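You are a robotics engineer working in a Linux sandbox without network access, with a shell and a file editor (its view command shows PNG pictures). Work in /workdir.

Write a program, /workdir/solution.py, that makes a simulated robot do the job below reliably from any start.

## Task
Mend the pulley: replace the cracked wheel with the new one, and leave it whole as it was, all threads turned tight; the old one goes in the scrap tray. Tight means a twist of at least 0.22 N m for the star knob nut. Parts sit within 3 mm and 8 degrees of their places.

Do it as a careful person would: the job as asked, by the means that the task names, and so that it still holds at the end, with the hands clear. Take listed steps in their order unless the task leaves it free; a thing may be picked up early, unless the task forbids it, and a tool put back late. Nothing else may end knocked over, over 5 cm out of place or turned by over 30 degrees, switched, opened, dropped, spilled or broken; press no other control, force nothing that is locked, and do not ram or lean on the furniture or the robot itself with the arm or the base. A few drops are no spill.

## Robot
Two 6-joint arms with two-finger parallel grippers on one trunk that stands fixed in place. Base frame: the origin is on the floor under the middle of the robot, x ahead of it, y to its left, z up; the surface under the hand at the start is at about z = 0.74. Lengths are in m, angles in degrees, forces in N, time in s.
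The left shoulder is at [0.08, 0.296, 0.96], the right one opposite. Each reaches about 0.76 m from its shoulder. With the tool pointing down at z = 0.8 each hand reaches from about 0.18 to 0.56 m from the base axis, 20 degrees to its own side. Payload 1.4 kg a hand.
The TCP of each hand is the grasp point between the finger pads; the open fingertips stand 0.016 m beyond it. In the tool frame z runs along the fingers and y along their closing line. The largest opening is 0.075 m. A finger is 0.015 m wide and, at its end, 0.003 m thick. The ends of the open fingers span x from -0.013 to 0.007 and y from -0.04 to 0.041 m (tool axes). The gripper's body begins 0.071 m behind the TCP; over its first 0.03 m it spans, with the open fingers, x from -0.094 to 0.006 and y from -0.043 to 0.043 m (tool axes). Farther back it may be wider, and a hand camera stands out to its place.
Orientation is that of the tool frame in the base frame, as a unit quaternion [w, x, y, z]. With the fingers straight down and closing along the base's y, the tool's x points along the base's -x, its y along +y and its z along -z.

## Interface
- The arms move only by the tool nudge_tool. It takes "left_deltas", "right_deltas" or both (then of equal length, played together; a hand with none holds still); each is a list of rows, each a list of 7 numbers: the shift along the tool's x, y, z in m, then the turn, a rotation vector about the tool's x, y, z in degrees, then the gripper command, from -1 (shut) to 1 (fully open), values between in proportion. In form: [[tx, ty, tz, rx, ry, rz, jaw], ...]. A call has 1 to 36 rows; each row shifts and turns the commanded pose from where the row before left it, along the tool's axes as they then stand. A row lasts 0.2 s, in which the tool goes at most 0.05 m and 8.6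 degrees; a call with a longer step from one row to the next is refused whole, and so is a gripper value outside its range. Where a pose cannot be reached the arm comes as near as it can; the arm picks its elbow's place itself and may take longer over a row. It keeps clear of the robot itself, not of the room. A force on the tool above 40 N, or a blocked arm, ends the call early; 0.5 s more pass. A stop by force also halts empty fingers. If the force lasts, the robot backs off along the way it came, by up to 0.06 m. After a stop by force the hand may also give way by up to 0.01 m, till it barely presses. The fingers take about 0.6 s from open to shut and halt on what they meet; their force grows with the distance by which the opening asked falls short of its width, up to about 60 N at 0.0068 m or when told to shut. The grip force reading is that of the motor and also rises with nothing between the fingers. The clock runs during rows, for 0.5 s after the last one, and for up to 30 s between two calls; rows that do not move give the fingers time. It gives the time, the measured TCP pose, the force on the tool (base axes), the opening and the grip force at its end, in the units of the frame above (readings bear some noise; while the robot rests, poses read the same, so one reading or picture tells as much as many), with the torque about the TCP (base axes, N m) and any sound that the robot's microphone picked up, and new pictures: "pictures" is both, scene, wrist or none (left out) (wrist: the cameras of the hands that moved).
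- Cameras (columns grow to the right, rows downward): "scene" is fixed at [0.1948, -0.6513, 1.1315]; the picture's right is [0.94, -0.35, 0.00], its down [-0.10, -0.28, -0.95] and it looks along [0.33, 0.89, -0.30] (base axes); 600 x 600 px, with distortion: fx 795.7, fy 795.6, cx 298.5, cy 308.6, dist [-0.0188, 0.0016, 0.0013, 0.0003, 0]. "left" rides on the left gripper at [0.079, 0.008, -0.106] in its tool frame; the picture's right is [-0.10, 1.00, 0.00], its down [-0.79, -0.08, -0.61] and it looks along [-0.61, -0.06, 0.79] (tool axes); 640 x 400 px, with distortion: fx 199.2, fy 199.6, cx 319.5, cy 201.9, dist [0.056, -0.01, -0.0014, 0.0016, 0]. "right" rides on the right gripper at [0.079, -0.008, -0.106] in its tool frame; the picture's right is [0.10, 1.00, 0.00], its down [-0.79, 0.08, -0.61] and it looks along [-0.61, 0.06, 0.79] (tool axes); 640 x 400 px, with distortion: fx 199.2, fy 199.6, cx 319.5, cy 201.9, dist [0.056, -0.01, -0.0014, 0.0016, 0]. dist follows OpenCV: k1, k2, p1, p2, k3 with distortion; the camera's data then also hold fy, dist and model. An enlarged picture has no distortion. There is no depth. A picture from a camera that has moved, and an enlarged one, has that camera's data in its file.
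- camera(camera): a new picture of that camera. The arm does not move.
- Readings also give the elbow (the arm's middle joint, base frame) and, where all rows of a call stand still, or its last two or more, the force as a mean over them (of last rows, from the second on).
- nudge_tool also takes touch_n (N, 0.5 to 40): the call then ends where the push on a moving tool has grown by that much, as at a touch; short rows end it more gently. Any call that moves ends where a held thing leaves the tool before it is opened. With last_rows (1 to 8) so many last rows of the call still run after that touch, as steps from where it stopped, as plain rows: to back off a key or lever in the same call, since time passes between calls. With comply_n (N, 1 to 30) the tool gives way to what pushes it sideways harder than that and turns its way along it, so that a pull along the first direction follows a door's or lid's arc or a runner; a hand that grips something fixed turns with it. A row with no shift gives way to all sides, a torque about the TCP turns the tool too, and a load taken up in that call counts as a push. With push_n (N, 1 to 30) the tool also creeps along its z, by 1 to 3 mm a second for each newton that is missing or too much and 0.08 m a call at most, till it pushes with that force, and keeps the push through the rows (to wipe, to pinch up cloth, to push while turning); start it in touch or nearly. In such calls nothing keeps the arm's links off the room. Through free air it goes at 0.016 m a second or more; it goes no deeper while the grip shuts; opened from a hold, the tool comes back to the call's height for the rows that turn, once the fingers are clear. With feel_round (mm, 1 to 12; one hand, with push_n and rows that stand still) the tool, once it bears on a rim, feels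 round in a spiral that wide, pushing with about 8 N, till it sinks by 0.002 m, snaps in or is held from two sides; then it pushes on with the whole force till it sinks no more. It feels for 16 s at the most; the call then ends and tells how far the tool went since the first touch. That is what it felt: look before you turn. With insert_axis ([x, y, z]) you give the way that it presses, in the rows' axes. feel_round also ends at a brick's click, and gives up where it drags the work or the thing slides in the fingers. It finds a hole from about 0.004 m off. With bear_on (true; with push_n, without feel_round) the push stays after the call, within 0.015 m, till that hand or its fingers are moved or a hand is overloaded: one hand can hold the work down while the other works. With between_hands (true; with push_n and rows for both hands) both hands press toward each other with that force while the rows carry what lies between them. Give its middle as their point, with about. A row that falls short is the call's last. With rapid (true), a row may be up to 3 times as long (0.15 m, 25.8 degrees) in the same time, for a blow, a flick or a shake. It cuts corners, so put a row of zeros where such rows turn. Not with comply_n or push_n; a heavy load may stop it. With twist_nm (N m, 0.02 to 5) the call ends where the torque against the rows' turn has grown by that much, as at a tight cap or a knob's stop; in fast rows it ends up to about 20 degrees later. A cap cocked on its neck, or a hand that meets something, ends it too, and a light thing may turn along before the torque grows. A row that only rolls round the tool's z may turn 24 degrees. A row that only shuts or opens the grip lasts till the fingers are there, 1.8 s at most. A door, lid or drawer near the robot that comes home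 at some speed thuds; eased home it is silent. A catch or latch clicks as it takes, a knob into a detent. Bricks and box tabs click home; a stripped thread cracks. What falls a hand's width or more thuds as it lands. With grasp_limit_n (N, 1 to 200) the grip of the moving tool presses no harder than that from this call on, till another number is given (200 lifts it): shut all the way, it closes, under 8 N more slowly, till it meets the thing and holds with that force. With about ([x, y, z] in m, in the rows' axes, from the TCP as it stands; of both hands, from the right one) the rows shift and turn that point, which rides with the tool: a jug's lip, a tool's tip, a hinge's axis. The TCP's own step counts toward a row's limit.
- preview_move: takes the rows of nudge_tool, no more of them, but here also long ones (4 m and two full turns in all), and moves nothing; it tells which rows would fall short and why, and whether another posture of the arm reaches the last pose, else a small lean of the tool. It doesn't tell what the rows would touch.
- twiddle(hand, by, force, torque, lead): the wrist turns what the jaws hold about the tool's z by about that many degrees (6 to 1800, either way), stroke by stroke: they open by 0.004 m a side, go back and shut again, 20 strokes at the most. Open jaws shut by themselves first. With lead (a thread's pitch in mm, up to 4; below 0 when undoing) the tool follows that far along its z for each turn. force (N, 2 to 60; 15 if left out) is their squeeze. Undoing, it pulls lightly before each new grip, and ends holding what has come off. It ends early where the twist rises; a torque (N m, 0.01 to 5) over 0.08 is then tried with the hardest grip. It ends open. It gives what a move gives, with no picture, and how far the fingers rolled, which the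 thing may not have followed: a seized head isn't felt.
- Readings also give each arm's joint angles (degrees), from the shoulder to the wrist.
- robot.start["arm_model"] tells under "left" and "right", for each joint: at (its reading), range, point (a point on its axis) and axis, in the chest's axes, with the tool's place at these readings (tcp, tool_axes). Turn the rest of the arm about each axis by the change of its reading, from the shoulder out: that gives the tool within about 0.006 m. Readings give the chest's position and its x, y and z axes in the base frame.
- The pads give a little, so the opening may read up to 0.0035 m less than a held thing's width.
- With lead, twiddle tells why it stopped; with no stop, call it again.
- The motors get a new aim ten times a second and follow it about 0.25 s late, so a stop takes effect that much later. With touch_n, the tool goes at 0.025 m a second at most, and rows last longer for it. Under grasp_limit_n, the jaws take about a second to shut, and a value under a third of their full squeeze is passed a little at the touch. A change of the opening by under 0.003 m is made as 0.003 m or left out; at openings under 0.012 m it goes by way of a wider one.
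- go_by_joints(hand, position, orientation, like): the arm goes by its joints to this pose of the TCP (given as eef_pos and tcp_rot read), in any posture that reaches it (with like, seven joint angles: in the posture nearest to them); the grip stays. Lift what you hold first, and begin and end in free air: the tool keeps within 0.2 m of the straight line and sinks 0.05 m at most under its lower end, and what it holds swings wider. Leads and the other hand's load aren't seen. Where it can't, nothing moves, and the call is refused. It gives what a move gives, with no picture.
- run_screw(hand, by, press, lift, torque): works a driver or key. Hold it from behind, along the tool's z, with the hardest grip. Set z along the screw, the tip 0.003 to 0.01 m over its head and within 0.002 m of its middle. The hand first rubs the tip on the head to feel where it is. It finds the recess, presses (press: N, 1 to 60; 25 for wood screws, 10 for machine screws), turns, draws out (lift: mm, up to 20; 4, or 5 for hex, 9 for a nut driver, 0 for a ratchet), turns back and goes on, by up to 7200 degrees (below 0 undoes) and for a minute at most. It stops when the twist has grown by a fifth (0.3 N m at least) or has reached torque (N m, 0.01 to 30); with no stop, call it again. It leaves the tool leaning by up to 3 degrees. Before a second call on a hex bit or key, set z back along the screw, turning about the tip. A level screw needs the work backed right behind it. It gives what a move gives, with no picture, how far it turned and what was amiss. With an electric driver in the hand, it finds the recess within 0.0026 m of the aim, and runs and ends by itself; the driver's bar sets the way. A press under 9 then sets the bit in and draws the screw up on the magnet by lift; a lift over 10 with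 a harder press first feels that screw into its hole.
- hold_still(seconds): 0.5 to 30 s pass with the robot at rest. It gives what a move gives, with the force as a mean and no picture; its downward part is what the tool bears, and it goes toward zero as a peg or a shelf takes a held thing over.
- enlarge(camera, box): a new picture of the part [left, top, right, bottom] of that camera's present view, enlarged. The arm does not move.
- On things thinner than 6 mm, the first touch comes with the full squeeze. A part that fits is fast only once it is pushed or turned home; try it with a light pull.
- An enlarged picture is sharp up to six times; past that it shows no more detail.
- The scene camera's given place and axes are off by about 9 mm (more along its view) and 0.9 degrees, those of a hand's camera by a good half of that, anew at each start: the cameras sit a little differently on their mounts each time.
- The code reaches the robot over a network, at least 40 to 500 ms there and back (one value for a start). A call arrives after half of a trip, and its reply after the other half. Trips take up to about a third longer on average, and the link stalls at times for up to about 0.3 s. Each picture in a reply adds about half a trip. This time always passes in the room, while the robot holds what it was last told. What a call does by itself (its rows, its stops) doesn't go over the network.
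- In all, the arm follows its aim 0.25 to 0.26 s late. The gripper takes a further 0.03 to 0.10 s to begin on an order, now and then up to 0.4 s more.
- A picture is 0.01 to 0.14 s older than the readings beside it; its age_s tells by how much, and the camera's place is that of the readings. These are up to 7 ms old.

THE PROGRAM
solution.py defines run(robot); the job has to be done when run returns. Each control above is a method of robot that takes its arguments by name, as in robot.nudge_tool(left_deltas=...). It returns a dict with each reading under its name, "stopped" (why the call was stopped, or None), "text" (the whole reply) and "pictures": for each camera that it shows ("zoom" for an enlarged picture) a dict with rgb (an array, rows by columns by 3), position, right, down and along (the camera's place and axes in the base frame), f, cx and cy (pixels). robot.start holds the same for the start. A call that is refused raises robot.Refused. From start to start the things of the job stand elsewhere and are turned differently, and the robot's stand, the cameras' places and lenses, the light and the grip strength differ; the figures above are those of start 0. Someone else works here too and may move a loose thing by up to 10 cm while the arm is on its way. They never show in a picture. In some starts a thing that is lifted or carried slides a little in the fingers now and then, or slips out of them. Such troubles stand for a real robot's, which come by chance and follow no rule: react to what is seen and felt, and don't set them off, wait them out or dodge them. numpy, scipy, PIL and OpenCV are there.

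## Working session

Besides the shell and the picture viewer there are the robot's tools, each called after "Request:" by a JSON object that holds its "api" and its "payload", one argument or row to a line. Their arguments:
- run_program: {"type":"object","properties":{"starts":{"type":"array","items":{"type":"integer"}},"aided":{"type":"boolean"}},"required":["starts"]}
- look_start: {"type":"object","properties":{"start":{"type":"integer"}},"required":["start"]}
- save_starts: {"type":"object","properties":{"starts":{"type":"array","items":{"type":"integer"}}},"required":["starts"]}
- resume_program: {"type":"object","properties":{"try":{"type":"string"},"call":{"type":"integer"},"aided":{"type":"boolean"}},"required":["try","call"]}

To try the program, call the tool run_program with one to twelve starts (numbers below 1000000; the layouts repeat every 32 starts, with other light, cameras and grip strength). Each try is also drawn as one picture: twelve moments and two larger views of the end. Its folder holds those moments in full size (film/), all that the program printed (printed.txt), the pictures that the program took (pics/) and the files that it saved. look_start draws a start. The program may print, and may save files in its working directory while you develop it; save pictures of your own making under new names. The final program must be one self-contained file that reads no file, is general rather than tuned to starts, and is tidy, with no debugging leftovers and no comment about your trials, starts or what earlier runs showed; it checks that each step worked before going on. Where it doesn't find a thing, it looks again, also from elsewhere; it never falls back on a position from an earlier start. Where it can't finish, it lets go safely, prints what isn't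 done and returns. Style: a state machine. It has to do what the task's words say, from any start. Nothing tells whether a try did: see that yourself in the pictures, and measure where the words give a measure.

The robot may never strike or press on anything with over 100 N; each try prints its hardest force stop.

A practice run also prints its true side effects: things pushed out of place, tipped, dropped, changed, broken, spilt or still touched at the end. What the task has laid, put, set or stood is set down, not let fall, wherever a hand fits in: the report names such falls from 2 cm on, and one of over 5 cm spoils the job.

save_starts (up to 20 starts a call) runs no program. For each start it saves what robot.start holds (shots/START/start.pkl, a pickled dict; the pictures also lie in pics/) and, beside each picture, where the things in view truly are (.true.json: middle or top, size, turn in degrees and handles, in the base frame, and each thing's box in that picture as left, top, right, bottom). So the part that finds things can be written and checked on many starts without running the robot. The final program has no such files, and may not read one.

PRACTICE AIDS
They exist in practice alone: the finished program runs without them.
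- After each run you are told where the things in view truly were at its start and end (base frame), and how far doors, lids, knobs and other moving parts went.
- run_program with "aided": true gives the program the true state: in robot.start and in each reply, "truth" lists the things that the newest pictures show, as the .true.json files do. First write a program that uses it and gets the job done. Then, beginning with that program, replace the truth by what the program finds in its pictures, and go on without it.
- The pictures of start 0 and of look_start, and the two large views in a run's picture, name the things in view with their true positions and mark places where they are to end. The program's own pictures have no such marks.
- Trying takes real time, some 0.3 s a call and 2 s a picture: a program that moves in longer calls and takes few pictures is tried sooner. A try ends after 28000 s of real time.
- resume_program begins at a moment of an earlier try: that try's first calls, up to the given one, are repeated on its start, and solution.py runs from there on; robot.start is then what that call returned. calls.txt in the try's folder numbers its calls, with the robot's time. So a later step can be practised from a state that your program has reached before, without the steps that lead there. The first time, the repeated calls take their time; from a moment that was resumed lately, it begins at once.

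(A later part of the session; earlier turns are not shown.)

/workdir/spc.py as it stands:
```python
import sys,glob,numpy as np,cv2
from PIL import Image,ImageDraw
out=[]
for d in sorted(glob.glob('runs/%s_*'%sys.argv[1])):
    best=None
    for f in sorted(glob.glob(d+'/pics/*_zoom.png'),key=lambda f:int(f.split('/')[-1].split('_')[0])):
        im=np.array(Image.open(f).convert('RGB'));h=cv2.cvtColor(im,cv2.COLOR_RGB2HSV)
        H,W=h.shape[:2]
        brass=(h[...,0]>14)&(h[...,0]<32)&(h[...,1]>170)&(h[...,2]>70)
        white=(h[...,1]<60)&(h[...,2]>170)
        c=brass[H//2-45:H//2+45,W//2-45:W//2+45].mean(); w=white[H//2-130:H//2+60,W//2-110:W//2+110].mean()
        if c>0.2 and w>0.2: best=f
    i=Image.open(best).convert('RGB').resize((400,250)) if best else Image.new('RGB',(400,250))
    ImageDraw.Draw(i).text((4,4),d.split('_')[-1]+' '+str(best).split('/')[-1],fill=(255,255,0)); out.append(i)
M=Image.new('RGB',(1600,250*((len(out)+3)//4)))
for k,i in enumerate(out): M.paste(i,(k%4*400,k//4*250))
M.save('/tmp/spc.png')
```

View /tmp/m122.png

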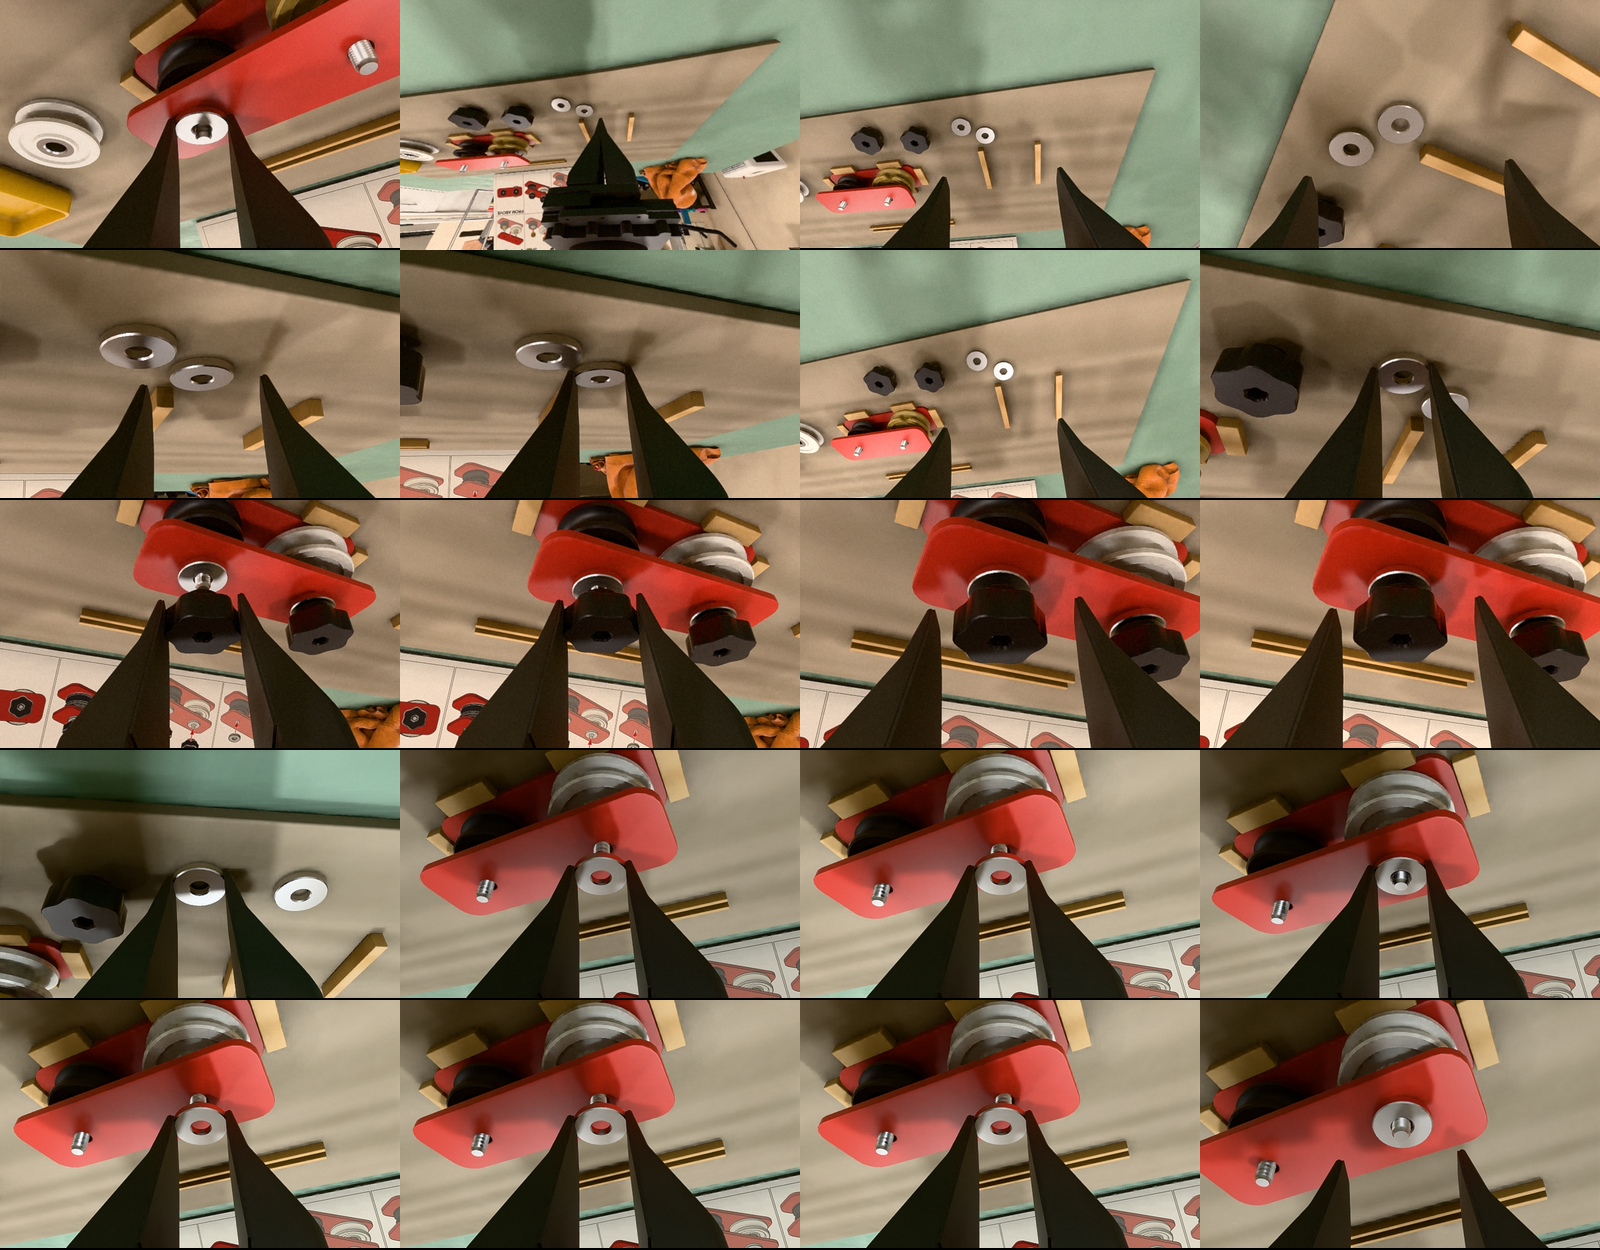

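Request:
{"api": "run_program", "payload": {
  "starts": [125,126,127,128,129,130,131,132,133,134,135,136]
}}

```text
start 125: the program ran to its end; ended at 1832 s after 882 calls; force stops 0; side effects: none; picture: runs/037_start125/film.png
truly, at the start (base frame, m): small black wheel middle [0.505, 0.134, 0.768], turned -90.0 degrees; new wheel middle [0.485, 0.051, 0.759], turned 111.0 degrees; pulley block cover middle [0.505, 0.17, 0.793], turned -90.0 degrees; thick washer middle [0.505, 0.206, 0.798], turned -90.0 degrees; thick washer middle [0.505, 0.134, 0.798], turned -90.0 degrees; star knob nut middle [0.505, 0.206, 0.81], turned -90.0 degrees; star knob nut middle [0.505, 0.134, 0.81], turned -90.0 degrees; cracked wheel middle [0.505, 0.206, 0.768], turned -90.0 degrees; scrap top [0.515, -0.12, 0.753], turned -90.0 degrees; pulley block base middle [0.505, 0.17, 0.778], turned -90.0 degrees; pulley project board middle [0.55, 0.17, 0.749], turned -90.0 degrees; scrap tray middle [0.515, -0.12, 0.761], turned -90.0 degrees
truly, at the end (base frame, m): small black wheel middle [0.504, 0.134, 0.768], turned -91.0 degrees; new wheel middle [0.505, 0.206, 0.768], turned 129.0 degrees; pulley block cover middle [0.505, 0.169, 0.793], turned -91.0 degrees; thick washer middle [0.505, 0.205, 0.798], turned -119.0 degrees; thick washer middle [0.505, 0.134, 0.798], turned -96.0 degrees; star knob nut middle [0.506, 0.206, 0.81], turned -2.0 degrees; star knob nut middle [0.505, 0.134, 0.81], turned -16.0 degrees; cracked wheel middle [0.516, -0.125, 0.763], turned -105.0 degrees; scrap top [0.515, -0.12, 0.753], turned -90.0 degrees; pulley block base middle [0.505, 0.17, 0.778], turned -91.0 degrees; pulley project board middle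 [0.55, 0.17, 0.749], turned -90.0 degrees; scrap tray middle [0.515, -0.12, 0.761], turned -90.0 degrees
STRIP: the washer 1 is not where it should be
The pulley is mended, its knobs are tight and the cracked wheel lies in the scrap tray.

start 126: the program ran to its end; ended at 1891 s after 778 calls; force stops 0; side effects: none; picture: runs/037_start126/film.png
truly, at the start (base frame, m): small black wheel middle [0.505, 0.084, 0.768], turned -90.0 degrees; new wheel middle [0.479, -0.02, 0.759], turned 69.0 degrees; pulley block cover middle [0.505, 0.12, 0.793], turned -90.0 degrees; thick washer middle [0.505, 0.156, 0.798], turned -90.0 degrees; thick washer middle [0.505, 0.084, 0.798], turned -90.0 degrees; star knob nut middle [0.505, 0.156, 0.81], turned -90.0 degrees; star knob nut middle [0.505, 0.084, 0.81], turned -90.0 degrees; cracked wheel middle [0.505, 0.156, 0.768], turned -90.0 degrees; scrap top [0.515, -0.17, 0.753], turned -90.0 degrees; pulley block base middle [0.505, 0.12, 0.778], turned -90.0 degrees; pulley project board middle [0.55, 0.12, 0.749], turned -90.0 degrees; scrap tray middle [0.515, -0.17, 0.761], turned -90.0 degrees
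truly, at the end (base frame, m): small black wheel middle [0.505, 0.083, 0.768], turned -91.0 degrees; new wheel middle [0.505, 0.155, 0.768], turned 71.0 degrees; pulley block cover middle [0.504, 0.119, 0.793], turned -91.0 degrees; thick washer middle [0.505, 0.155, 0.798], turned -91.0 degrees; thick washer middle [0.504, 0.083, 0.798], turned -100.0 degrees; star knob nut middle [0.506, 0.155, 0.81], turned 2.0 degrees; star knob nut middle [0.505, 0.083, 0.81], turned -4.0 degrees; cracked wheel middle [0.517, -0.171, 0.763], turned -128.0 degrees; scrap top [0.515, -0.17, 0.753], turned -90.0 degrees; pulley block base middle [0.505, 0.119, 0.778], turned -91.0 degrees; pulley project board middle [0.55, 0.12, 0.749], turned -90.0 degrees; scrap tray middle [0.515, -0.17, 0.761], turned -90.0 degrees
The pulley is mended, its knobs are tight and the cracked wheel lies in the scrap tray.

start 127: the program ran to its end; ended at 2468 s after 990 calls; force stops 0; side effects: none; picture: runs/037_start127/film.png
truly, at the start (base frame, m): small black wheel middle [0.505, 0.084, 0.768], turned -90.0 degrees; new wheel middle [0.485, -0.045, 0.759], turned -90.0 degrees; pulley block cover middle [0.505, 0.12, 0.793], turned -90.0 degrees; thick washer middle [0.505, 0.156, 0.798], turned -90.0 degrees; thick washer middle [0.505, 0.084, 0.798], turned -90.0 degrees; star knob nut middle [0.505, 0.156, 0.81], turned -90.0 degrees; star knob nut middle [0.505, 0.084, 0.81], turned -90.0 degrees; cracked wheel middle [0.505, 0.156, 0.768], turned -90.0 degrees; scrap top [0.515, -0.17, 0.753], turned -90.0 degrees; pulley block base middle [0.505, 0.12, 0.778], turned -90.0 degrees; pulley project board middle [0.55, 0.12, 0.749], turned -90.0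 degrees; scrap tray middle [0.515, -0.17, 0.761], turned -90.0 degrees
truly, at the end (base frame, m): small black wheel middle [0.504, 0.084, 0.768], turned -91.0 degrees; new wheel middle [0.505, 0.156, 0.768], turned -84.0 degrees; pulley block cover middle [0.504, 0.12, 0.793], turned -91.0 degrees; thick washer middle [0.505, 0.156, 0.798], turned -76.0 degrees; thick washer middle [0.505, 0.083, 0.798], turned -106.0 degrees; star knob nut middle [0.505, 0.156, 0.81], turned 20.0 degrees; star knob nut middle [0.504, 0.084, 0.81], turned -35.0 degrees; cracked wheel middle [0.515, -0.17, 0.763], turned -129.0 degrees; scrap top [0.515, -0.17, 0.753], turned -90.0 degrees; pulley block base middle [0.505, 0.12, 0.778], turned -91.0 degrees; pulley project board middle [0.55, 0.12, 0.749], turned -90.0 degrees; scrap tray middle [0.515, -0.17, 0.761], turned -90.0 degrees
STRIP: the cover slipped out of the fingers
REBUILD: the spacer 1 slipped out of the fingers
The pulley is mended, its knobs are tight and the cracked wheel lies in the scrap tray.

start 128: the program ran to its end; ended at 1631 s after 779 calls; force stops 0; side effects: none; picture: runs/037_start128/film.png
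truly, at the start (base frame, m): small black wheel middle [0.505, 0.134, 0.768], turned -90.0 degrees; new wheel middle [0.485, 0.005, 0.759], turned -90.0 degrees; pulley block cover middle [0.505, 0.17, 0.793], turned -90.0 degrees; thick washer middle [0.505, 0.206, 0.798], turned -90.0 degrees; thick washer middle [0.505, 0.134, 0.798], turned -90.0 degrees; star knob nut middle [0.505, 0.206, 0.81], turned -90.0 degrees; star knob nut middle [0.505, 0.134, 0.81], turned -90.0 degrees; cracked wheel middle [0.505, 0.206, 0.768], turned -90.0 degrees; scrap top [0.515, -0.12, 0.753], turned -90.0 degrees; pulley block base middle [0.505, 0.17, 0.778], turned -90.0 degrees; pulley project board middle [0.55, 0.17, 0.749], turned -90.0 degrees; scrap tray middle [0.515, -0.12, 0.761], turned -90.0 degrees
truly, at the end (base frame, m): small black wheel middle [0.505, 0.133, 0.768], turned -93.0 degrees; new wheel middle [0.506, 0.205, 0.768], turned -95.0 degrees; pulley block cover middle [0.505, 0.169, 0.793], turned -91.0 degrees; thick washer middle [0.505, 0.206, 0.798], turned -81.0 degrees; thick washer middle [0.505, 0.133, 0.798], turned -94.0 degrees; star knob nut middle [0.505, 0.206, 0.81], turned 5.0 degrees; star knob nut middle [0.505, 0.134, 0.81], turned 3.0 degrees; cracked wheel middle [0.517, -0.121, 0.763], turned -106.0 degrees; scrap top [0.515, -0.12, 0.753], turned -90.0 degrees; pulley block base middle [0.505, 0.17, 0.778], turned -91.0 degrees; pulley project board middle [0.55, 0.17, 0.749], turned -90.0 degrees; scrap tray middle [0.515, -0.12, 0.761], turned -90.0 degrees
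The pulley is mended, its knobs are tight and the cracked wheel lies in the scrap tray.

start 129: the program ran to its end; ended at 1895 s after 831 calls; force stops 0; side effects: none; picture: runs/037_start129/film.png
truly, at the start (base frame, m): small black wheel middle [0.555, 0.134, 0.768], turned -90.0 degrees; new wheel middle [0.535, 0.005, 0.759], turned -90.0 degrees; pulley block cover middle [0.555, 0.17, 0.793], turned -90.0 degrees; thick washer middle [0.555, 0.206, 0.798], turned -90.0 degrees; thick washer middle [0.555, 0.134, 0.798], turned -90.0 degrees; star knob nut middle [0.555, 0.206, 0.81], turned -90.0 degrees; star knob nut middle [0.555, 0.134, 0.81], turned -90.0 degrees; cracked wheel middle [0.555, 0.206, 0.768], turned -90.0 degrees; scrap top [0.565, -0.12, 0.753], turned -90.0 degrees; pulley block base middle [0.555, 0.17, 0.778], turned -90.0 degrees; pulley project board middle [0.6, 0.17, 0.749], turned -90.0 degrees; scrap tray middle [0.565, -0.12, 0.761], turned -90.0 degrees
truly, at the end (base frame, m): small black wheel middle [0.555, 0.133, 0.768], turned -90.0 degrees; new wheel middle [0.556, 0.205, 0.768], turned -81.0 degrees; pulley block cover middle [0.556, 0.169, 0.793], turned -91.0 degrees; thick washer middle [0.556, 0.206, 0.798], turned -83.0 degrees; thick washer middle [0.555, 0.133, 0.798], turned -93.0 degrees; star knob nut middle [0.556, 0.205, 0.81], turned -110.0 degrees; star knob nut middle [0.555, 0.133, 0.81], turned 2.0 degrees; cracked wheel middle [0.567, -0.12, 0.763], turned -107.0 degrees; scrap top [0.565, -0.12, 0.753], turned -90.0 degrees; pulley block base middle [0.555, 0.169, 0.778], turned -91.0 degrees; pulley project board middle [0.6, 0.17, 0.749], turned -90.0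 degrees; scrap tray middle [0.565, -0.12, 0.761], turned -90.0 degrees
The pulley is mended, its knobs are tight and the cracked wheel lies in the scrap tray.

start 130: the program ran to its end; ended at 1919 s after 900 calls; force stops 0; side effects: none; picture: runs/037_start130/film.png
truly, at the start (base frame, m): small black wheel middle [0.505, 0.084, 0.768], turned -90.0 degrees; new wheel middle [0.48, -0.062, 0.759], turned 132.0 degrees; pulley block cover middle [0.505, 0.12, 0.793], turned -90.0 degrees; thick washer middle [0.505, 0.156, 0.798], turned -90.0 degrees; thick washer middle [0.505, 0.084, 0.798], turned -90.0 degrees; star knob nut middle [0.505, 0.156, 0.81], turned -90.0 degrees; star knob nut middle [0.505, 0.084, 0.81], turned -90.0 degrees; cracked wheel middle [0.505, 0.156, 0.768], turned -90.0 degrees; scrap top [0.515, -0.17, 0.753], turned -90.0 degrees; pulley block base middle [0.505, 0.12, 0.778], turned -90.0 degrees; scrap tray middle [0.515, -0.17, 0.761], turned -90.0 degrees; pulley project board middle [0.55, 0.12, 0.749], turned -90.0 degrees
truly, at the end (base frame, m): small black wheel middle [0.505, 0.083, 0.768], turned -91.0 degrees; new wheel middle [0.506, 0.155, 0.768], turned 139.0 degrees; pulley block cover middle [0.505, 0.12, 0.793], turned -91.0 degrees; thick washer middle [0.505, 0.156, 0.798], turned -93.0 degrees; thick washer middle [0.504, 0.084, 0.798], turned -100.0 degrees; star knob nut middle [0.505, 0.155, 0.81], turned 66.0 degrees; star knob nut middle [0.505, 0.083, 0.81], turned -2.0 degrees; cracked wheel middle [0.516, -0.172, 0.763], turned -118.0 degrees; scrap top [0.515, -0.171, 0.753], turned -90.0 degrees; pulley block base middle [0.505, 0.119, 0.778], turned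 -91.0 degrees; scrap tray middle [0.515, -0.171, 0.761], turned -90.0 degrees; pulley project board middle [0.55, 0.12, 0.749], turned -90.0 degrees
STRIP: the knob 1 is not where it should be
REBUILD: the new wheel slipped out of the fingers
The pulley is mended, its knobs are tight and the cracked wheel lies in the scrap tray.

start 131: the program ran to its end; ended at 1473 s after 743 calls; force stops 0; side effects: none; picture: runs/037_start131/film.png
truly, at the start (base frame, m): small black wheel middle [0.505, 0.034, 0.768], turned -90.0 degrees; new wheel middle [0.485, -0.095, 0.759], turned -90.0 degrees; pulley block cover middle [0.505, 0.07, 0.793], turned -90.0 degrees; brass spacer middle [0.505, 0.106, 0.784], turned -90.0 degrees; thick washer middle [0.505, 0.106, 0.798], turned -90.0 degrees; brass spacer middle [0.505, 0.034, 0.784], turned -90.0 degrees; thick washer middle [0.505, 0.034, 0.798], turned -90.0 degrees; star knob nut middle [0.505, 0.106, 0.81], turned -90.0 degrees; star knob nut middle [0.505, 0.034, 0.81], turned -90.0 degrees; cracked wheel middle [0.505, 0.106, 0.768], turned -90.0 degrees; scrap top [0.515, -0.22, 0.753], turned -90.0 degrees; pulley block base middle [0.505, 0.07, 0.778], turned -90.0 degrees; scrap tray middle [0.515, -0.22, 0.761], turned -90.0 degrees; pulley project board middle [0.55, 0.07, 0.749], turned -90.0 degrees
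truly, at the end (base frame, m): small black wheel middle [0.505, 0.034, 0.768], turned -90.0 degrees; new wheel middle [0.506, 0.105, 0.768], turned -71.0 degrees; pulley block cover middle [0.506, 0.069, 0.793], turned -91.0 degrees; brass spacer middle [0.506, 0.105, 0.784], turned -109.0 degrees; thick washer middle [0.506, 0.105, 0.798], turned -97.0 degrees; brass spacer middle [0.505, 0.034, 0.784], turned -91.0 degrees; thick washer middle [0.505, 0.033, 0.798], turned -92.0 degrees; star knob nut middle [0.506, 0.106, 0.81], turned 0.0 degrees; star knob nut middle [0.505, 0.034, 0.81], turned 1.0 degrees; cracked wheel middle [0.515, -0.222, 0.763], turned -134.0 degrees; scrap top [0.515, -0.22, 0.753], turned -90.0 degrees; pulley block base middle [0.505, 0.07, 0.778], turned -91.0 degrees; scrap tray middle [0.515, -0.22, 0.761], turned -90.0 degrees; pulley project board middle [0.55, 0.07, 0.749], turned -90.0 degrees
The pulley is mended, its knobs are tight and the cracked wheel lies in the scrap tray.

start 132: the program ran to its end; ended at 1929 s after 849 calls; force stops 0; side effects: none; picture: runs/037_start132/film.png
truly, at the start (base frame, m): small black wheel middle [0.505, 0.084, 0.768], turned -90.0 degrees; new wheel middle [0.485, -0.045, 0.759], turned -90.0 degrees; pulley block cover middle [0.505, 0.12, 0.793], turned -90.0 degrees; thick washer middle [0.505, 0.156, 0.798], turned -90.0 degrees; brass spacer middle [0.505, 0.084, 0.784], turned -90.0 degrees; thick washer middle [0.505, 0.084, 0.798], turned -90.0 degrees; star knob nut middle [0.505, 0.156, 0.81], turned -90.0 degrees; star knob nut middle [0.505, 0.084, 0.81], turned -90.0 degrees; cracked wheel middle [0.505, 0.156, 0.768], turned -90.0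 degrees; scrap top [0.515, -0.17, 0.753], turned -90.0 degrees; pulley block base middle [0.505, 0.12, 0.778], turned -90.0 degrees; pulley project board middle [0.55, 0.12, 0.749], turned -90.0 degrees; scrap tray middle [0.515, -0.17, 0.761], turned -90.0 degrees
truly, at the end (base frame, m): small black wheel middle [0.504, 0.084, 0.768], turned -91.0 degrees; new wheel middle [0.505, 0.157, 0.768], turned -83.0 degrees; pulley block cover middle [0.504, 0.121, 0.793], turned -91.0 degrees; thick washer middle [0.505, 0.157, 0.798], turned -93.0 degrees; brass spacer middle [0.504, 0.084, 0.784], turned -91.0 degrees; thick washer middle [0.504, 0.085, 0.798], turned -98.0 degrees; star knob nut middle [0.505, 0.156, 0.81], turned 5.0 degrees; star knob nut middle [0.505, 0.084, 0.81], turned -17.0 degrees; cracked wheel middle [0.515, -0.171, 0.763], turned -128.0 degrees; scrap top [0.515, -0.17, 0.753], turned -90.0 degrees; pulley block base middle [0.505, 0.12, 0.778], turned -91.0 degrees; pulley project board middle [0.55, 0.12, 0.749], turned -90.0 degrees; scrap tray middle [0.515, -0.17, 0.761], turned -90.0 degrees
REBUILD: the spacer 1 does not sit right
REBUILD: the cover slipped out of the fingers
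KNOBS_ON: the knob 2 is not where it should be
The pulley is mended, its knobs are tight and the cracked wheel lies in the scrap tray.

start 133: the program ran to its end; ended at 1797 s after 805 calls; force stops 0; side effects: none; picture: runs/037_start133/film.png
truly, at the start (base frame, m): small black wheel middle [0.505, 0.084, 0.768], turned -90.0 degrees; new wheel middle [0.475, -0.032, 0.759], turned 178.0 degrees; pulley block cover middle [0.505, 0.12, 0.793], turned -90.0 degrees; thick washer middle [0.505, 0.156, 0.798], turned -90.0 degrees; thick washer middle [0.505, 0.084, 0.798], turned -90.0 degrees; star knob nut middle [0.505, 0.156, 0.81], turned -90.0 degrees; star knob nut middle [0.505, 0.084, 0.81], turned -90.0 degrees; cracked wheel middle [0.505, 0.156, 0.768], turned -90.0 degrees; scrap top [0.515, -0.17, 0.753], turned -90.0 degrees; pulley block base middle [0.505, 0.12, 0.778], turned -90.0 degrees; scrap tray middle [0.515, -0.17, 0.761], turned -90.0 degrees; pulley project board middle [0.55, 0.12, 0.749], turned -90.0 degrees
truly, at the end (base frame, m): small black wheel middle [0.504, 0.084, 0.768], turned -91.0 degrees; new wheel middle [0.505, 0.156, 0.768], turned 180.0 degrees; pulley block cover middle [0.504, 0.12, 0.793], turned -91.0 degrees; thick washer middle [0.505, 0.156, 0.798], turned -90.0 degrees; thick washer middle [0.504, 0.084, 0.798], turned -102.0 degrees; star knob nut middle [0.505, 0.156, 0.81], turned 4.0 degrees; star knob nut middle [0.505, 0.084, 0.81], turned -17.0 degrees; cracked wheel middle [0.515, -0.17, 0.763], turned -129.0 degrees; scrap top [0.515, -0.17, 0.753], turned -90.0 degrees; pulley block base middle [0.505, 0.12, 0.778], turned -91.0 degrees; scrap tray middle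 [0.515, -0.17, 0.761], turned -90.0 degrees; pulley project board middle [0.55, 0.12, 0.749], turned -90.0 degrees
The pulley is mended, its knobs are tight and the cracked wheel lies in the scrap tray.

start 134: the program ran to its end; ended at 1950 s after 918 calls; force stops 0; side effects: none; picture: runs/037_start134/film.png
truly, at the start (base frame, m): small black wheel middle [0.505, 0.084, 0.768], turned -90.0 degrees; new wheel middle [0.491, -0.016, 0.759], turned 55.0 degrees; pulley block cover middle [0.505, 0.12, 0.793], turned -90.0 degrees; thick washer middle [0.505, 0.156, 0.798], turned -90.0 degrees; thick washer middle [0.505, 0.084, 0.798], turned -90.0 degrees; star knob nut middle [0.505, 0.156, 0.81], turned -90.0 degrees; star knob nut middle [0.505, 0.084, 0.81], turned -90.0 degrees; cracked wheel middle [0.505, 0.156, 0.768], turned -90.0 degrees; scrap top [0.515, -0.17, 0.753], turned -90.0 degrees; scrap tray middle [0.515, -0.17, 0.761], turned -90.0 degrees; pulley block base middle [0.505, 0.12, 0.778], turned -90.0 degrees; pulley project board middle [0.55, 0.12, 0.749], turned -90.0 degrees
truly, at the end (base frame, m): small black wheel middle [0.505, 0.084, 0.768], turned -90.0 degrees; new wheel middle [0.505, 0.155, 0.768], turned 58.0 degrees; pulley block cover middle [0.505, 0.119, 0.793], turned -90.0 degrees; thick washer middle [0.505, 0.155, 0.798], turned -91.0 degrees; thick washer middle [0.504, 0.083, 0.798], turned -104.0 degrees; star knob nut middle [0.506, 0.156, 0.81], turned 2.0 degrees; star knob nut middle [0.505, 0.084, 0.81], turned -73.0 degrees; cracked wheel middle [0.515, -0.17, 0.763], turned -127.0 degrees; scrap top [0.515, -0.17, 0.753], turned -90.0 degrees; pulley block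 base middle [0.505, 0.12, 0.778], turned -91.0 degrees; scrap tray middle [0.515, -0.17, 0.761], turned -90.0 degrees; pulley project board middle [0.55, 0.12, 0.749], turned -90.0 degrees
KNOBS_OFF: the knob 2 is not where it should be
The pulley is mended, its knobs are tight and the cracked wheel lies in the scrap tray.

start 135: the program ran to its end; ended at 1847 s after 832 calls; force stops 0; side effects: none; picture: runs/037_start135/film.png
truly, at the start (base frame, m): small black wheel middle [0.505, 0.084, 0.768], turned -90.0 degrees; new wheel middle [0.485, -0.045, 0.759], turned -90.0 degrees; pulley block cover middle [0.505, 0.12, 0.793], turned -90.0 degrees; thick washer middle [0.505, 0.156, 0.798], turned -90.0 degrees; thick washer middle [0.505, 0.084, 0.798], turned -90.0 degrees; star knob nut middle [0.505, 0.156, 0.81], turned -90.0 degrees; star knob nut middle [0.505, 0.084, 0.81], turned -90.0 degrees; cracked wheel middle [0.505, 0.156, 0.768], turned -90.0 degrees; scrap top [0.515, -0.17, 0.753], turned -90.0 degrees; pulley block base middle [0.505, 0.12, 0.778], turned -90.0 degrees; pulley project board middle [0.55, 0.12, 0.749], turned -90.0 degrees; scrap tray middle [0.515, -0.17, 0.761], turned -90.0 degrees
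truly, at the end (base frame, m): small black wheel middle [0.505, 0.084, 0.768], turned -91.0 degrees; new wheel middle [0.506, 0.155, 0.768], turned -84.0 degrees; pulley block cover middle [0.505, 0.119, 0.793], turned -91.0 degrees; thick washer middle [0.505, 0.155, 0.798], turned -56.0 degrees; thick washer middle [0.505, 0.083, 0.798], turned -102.0 degrees; star knob nut middle [0.506, 0.155, 0.81], turned 1.0 degrees; star knob nut middle [0.505, 0.083, 0.81], turned -4.0 degrees; cracked wheel middle [0.515, -0.17, 0.763], turned -126.0 degrees; scrap top [0.515, -0.17, 0.753], turned -90.0 degrees; pulley block base middle [0.505, 0.119, 0.778], turned -91.0 degrees; pulley project board middle [0.55, 0.12, 0.749], turned -90.0 degrees; scrap tray middle [0.515, -0.17, 0.761], turned -90.0 degrees
STRIP: the washer 1 is not where it should be
RECOVER: the left hand could not rise
The pulley is mended, its knobs are tight and the cracked wheel lies in the scrap tray.

start 136: the program ran to its end; ended at 1670 s after 851 calls; force stops 0; side effects: none; picture: runs/037_start136/film.png
truly, at the start (base frame, m): small black wheel middle [0.505, 0.084, 0.768], turned -90.0 degrees; new wheel middle [0.476, -0.06, 0.759], turned 143.0 degrees; pulley block cover middle [0.505, 0.12, 0.793], turned -90.0 degrees; thick washer middle [0.505, 0.156, 0.798], turned -90.0 degrees; thick washer middle [0.505, 0.084, 0.798], turned -90.0 degrees; star knob nut middle [0.505, 0.156, 0.81], turned -90.0 degrees; star knob nut middle [0.505, 0.084, 0.81], turned -90.0 degrees; cracked wheel middle [0.505, 0.156, 0.768], turned -90.0 degrees; scrap top [0.515, -0.17, 0.753], turned -90.0 degrees; pulley block base middle [0.505, 0.12, 0.778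], turned -90.0 degrees; pulley project board middle [0.55, 0.12, 0.749], turned -90.0 degrees; scrap tray middle [0.515, -0.17, 0.761], turned -90.0 degrees
truly, at the end (base frame, m): small black wheel middle [0.504, 0.084, 0.768], turned -92.0 degrees; new wheel middle [0.505, 0.156, 0.768], turned 150.0 degrees; pulley block cover middle [0.505, 0.119, 0.793], turned -91.0 degrees; thick washer middle [0.505, 0.155, 0.798], turned -91.0 degrees; thick washer middle [0.504, 0.084, 0.798], turned -97.0 degrees; star knob nut middle [0.506, 0.156, 0.81], turned -8.0 degrees; star knob nut middle [0.505, 0.084, 0.81], turned -2.0 degrees; cracked wheel middle [0.515, -0.17, 0.763], turned -121.0 degrees; scrap top [0.515, -0.17, 0.753], turned -90.0 degrees; pulley block base middle [0.505, 0.12, 0.778], turned -91.0 degrees; pulley project board middle [0.55, 0.12, 0.749], turned -90.0 degrees; scrap tray middle [0.515, -0.17, 0.761], turned -90.0 degrees
SCRAP: the cracked wheel slipped out of the fingers
The pulley is mended, its knobs are tight and the cracked wheel lies in the scrap tray.
```

```bash
cd /workdir; python3 spc.py 037; cat > lsp.sh <<'E'
ls runs/$1/pics | grep png | sort -n | tr '\n' ' ' | sed 's/\.png//g; s/_left/L/g; s/_right/R/g; s/_zoom/z/g'; echo
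E
chmod +x lsp.sh; ./lsp.sh 037_start132 | cut -c480-900
```

```text
 374L 375z 379L 380L 386L 391R 395R 396z 404R 405z 410R 411z 412R 420R 424L 426L 427z 431L 432z 437L 441L 442z 457L 458z 460L 462L 463z 468L 469z 472L 475L 476z 484L 485z 488L 489z 493L 494z 495L 497L 500L 501z 503L 504z 508L 514L 515z 516L 518z 519L 521L 523L 524z 526L 527z 532L 533L 546L 547z 548L 549z 552L 555L 556z 558L 559z 564L 569L 570z 585L 586z 589L 592L 593z 595L 596z 600L 602L 603z 612L 613z 614L 617L 618z 
```

View /tmp/spc.png

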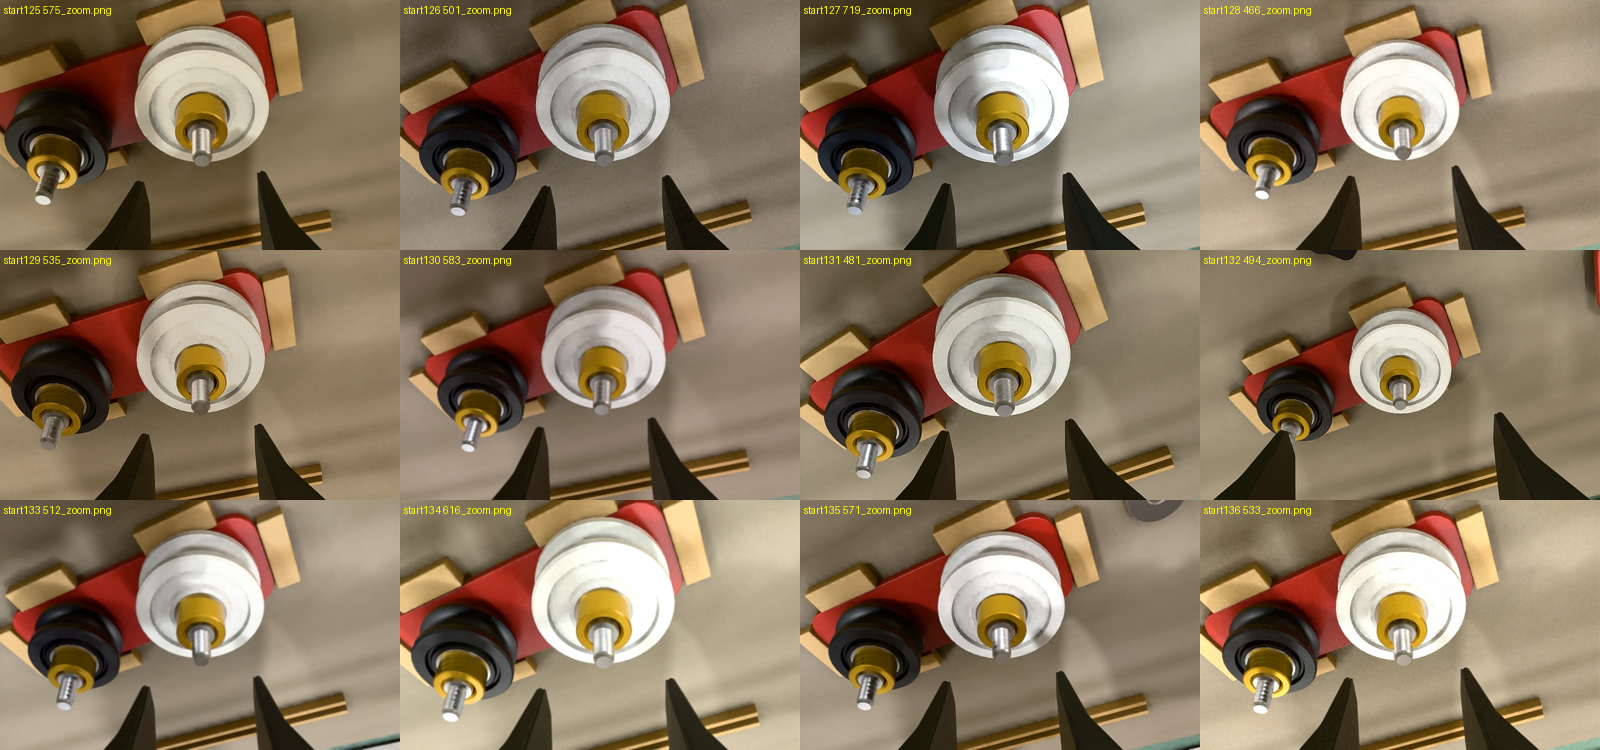

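```bash
cd /workdir && for s in 125 135 130 134; do echo $s; ./lsp.sh 037_start$s | cut -c230-640; done; echo 132; ./lsp.sh 037_start132 | cut -c1000-
```

```text
125
 167L 172L 177L 182L 188L 193L 197L 203L 214L 224L 234L 238L 239z 241L 242z 245L 255L 258L 261L 262z 265L 266z 270L 279L 281L 283L 284z 286L 287z 292L 299L 302L 305L 306z 308L 309z 313L 314z 318L 319z 320L 322z 323L 324z 327L 328z 329L 330z 331L 333z 336L 337z 338L 339z 343L 344z 345L 346z 347L 349z 350L 351z 355L 356z 357L 358L 359z 360L 362z 363L 364z 368L 369z 370L 371z 372L 373z 376L 378z 379L 380z 384L 
135
 170L 176L 184L 189L 196L 203L 208L 216L 222L 228L 239L 245L 246z 248L 249z 250L 258L 262L 264L 265z 268L 269z 273L 283L 285L 288L 289z 294L 295z 301L 310L 313L 315z 317L 318z 321L 322z 326L 327z 331L 332z 333L 335z 336L 337z 338L 339z 340L 341z 344L 345z 346L 348z 349L 350z 353L 354z 355L 356z 357L 359z 360L 361z 362L 365L 366z 367L 368z 371L 373z 374L 375z 376L 377z 378L 379z 382L 383z 384L 386z 387L 388z 
130
 169L 175L 182L 190L 200L 208L 213L 218L 222L 233L 244L 248L 249z 251L 252z 254L 262L 265L 268L 269z 272L 273z 277L 285L 287L 288z 290L 291z 295L 296z 300L 301z 306L 307z 308L 310z 313L 314L 315L 316L 317z 324L 327L 329L 330z 332L 333z 337L 346L 348L 351L 352z 354L 355z 360L 362L 372L 375L 378L 379z 382L 383z 389L 397L 400L 403L 404z 407L 408z 413L 414z 415L 424L 428R 432R 433z 436R 437z 441R 442z 443R 451R 
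134
 171L 177L 183L 192L 197L 203L 210L 217L 229L 244L 250L 258L 259z 264L 265z 267L 268z 269L 271z 275R 280L 283L 284z 291L 292z 297L 298z 299L 300z 310L 311z 312L 313z 316L 318L 319z 324L 325z 328L 339L 340z 341L 342z 345L 346z 349L 350z 355L 356z 359L 360z 375L 376z 377L 378z 381L 383L 384z 386L 387z 391L 397L 399L 405L 407z 411L 412z 417L 418L 426L 429L 430z 434L 435z 439L 440z 444L 445L 455L 458L 461L 462z 
132
 699L 707L 712L 718L 725L 730L 736L 743L 749L 754L 770L 771z 776L 777z 778L 779z 782L 784L 786L 787z 789L 790z 794L 799L 800z 811L 812z 820L 826L 832L 836L 841L 845L 852L 856L 862L 868L 875L 879L 885L 902L 903z 904z 908R 909z 
```

```bash
cd /workdir && cat > mm.py <<'E'
import sys
from PIL import Image,ImageDraw
# mm.py out run:pic,pic ...
out=[]
for a in sys.argv[2:]:
    r,ps=a.split(':')
    for p in ps.split(','):
        n='%03d_%s'%(int(p[:-1]),{'L':'left','R':'right','z':'zoom'}[p[-1]])
        i=Image.open('runs/%s/pics/%s.png'%(r,n)).convert('RGB').resize((400,250),Image.LANCZOS)
        ImageDraw.Draw(i).text((4,4),r.split('_')[-1]+' '+p,fill=(255,255,0)); out.append(i)
M=Image.new('RGB',(1600,250*((len(out)+3)//4)))
for k,i in enumerate(out): M.paste(i,(k%4*400,k//4*250))
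M.save(sys.argv[1])
E
python3 mm.py /tmp/a.png 037_start125:283L,299L,302L,306z 037_start135:285L,310L,313L,318z 037_start130:262L,285L,291z,301z 037_start134:244L,250L,259z,268z 037_start132:754L,771z,777z,779z
```

```text
(no output)
```

View /tmp/a.png

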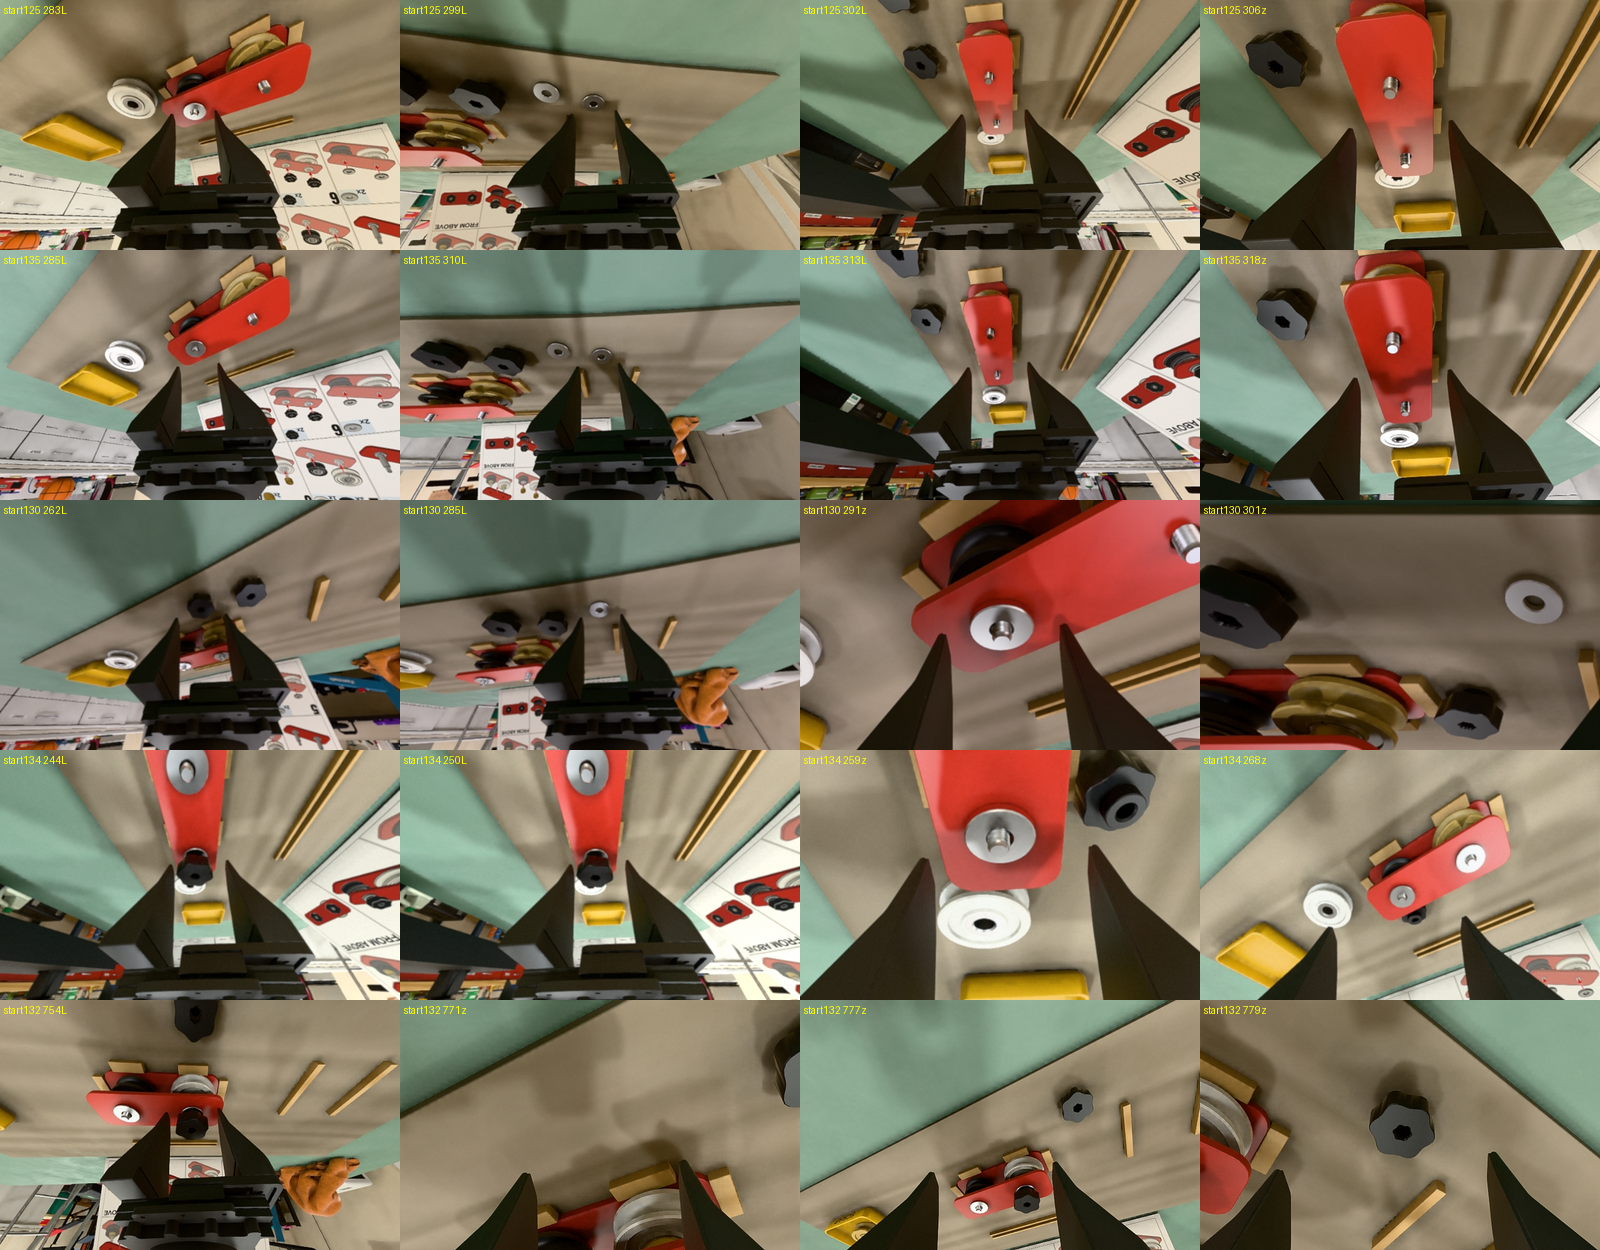

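```bash
cd /workdir; ./lsp.sh 037_start125 | cut -c640-860;  ./lsp.sh 037_start135 | cut -c640-860; python3 mm.py /tmp/a.png 037_start125:313L,319z,324z,330z,351z,359z,371z,380z 037_start135:326L,332z,337z,341z,356z,368z,379z,388z
```

```text
 385z 386L 387z 388L 389z 390L 392z 393L 402L 406L 407z 408L 409z 410L 414L 415z 418L 419z 423L 433L 436L 446L 447z 455L 456z 459L 460z 469L 472L 475L 476z 478L 479z 483L 484z 485L 494L 497L 500L 501z 505L 506z 510L 512L 
 389L 390z 391L 392z 393L 394z 395L 397L 406L 409L 410z 411L 412z 414L 416L 417z 424L 425z 428L 429L 436L 439L 441L 442z 444L 445z 451L 452L 458L 463R 465R 466z 472R 473z 478R 479z 480R 488R 492L 495L 496z 500L 501z 506L 
```

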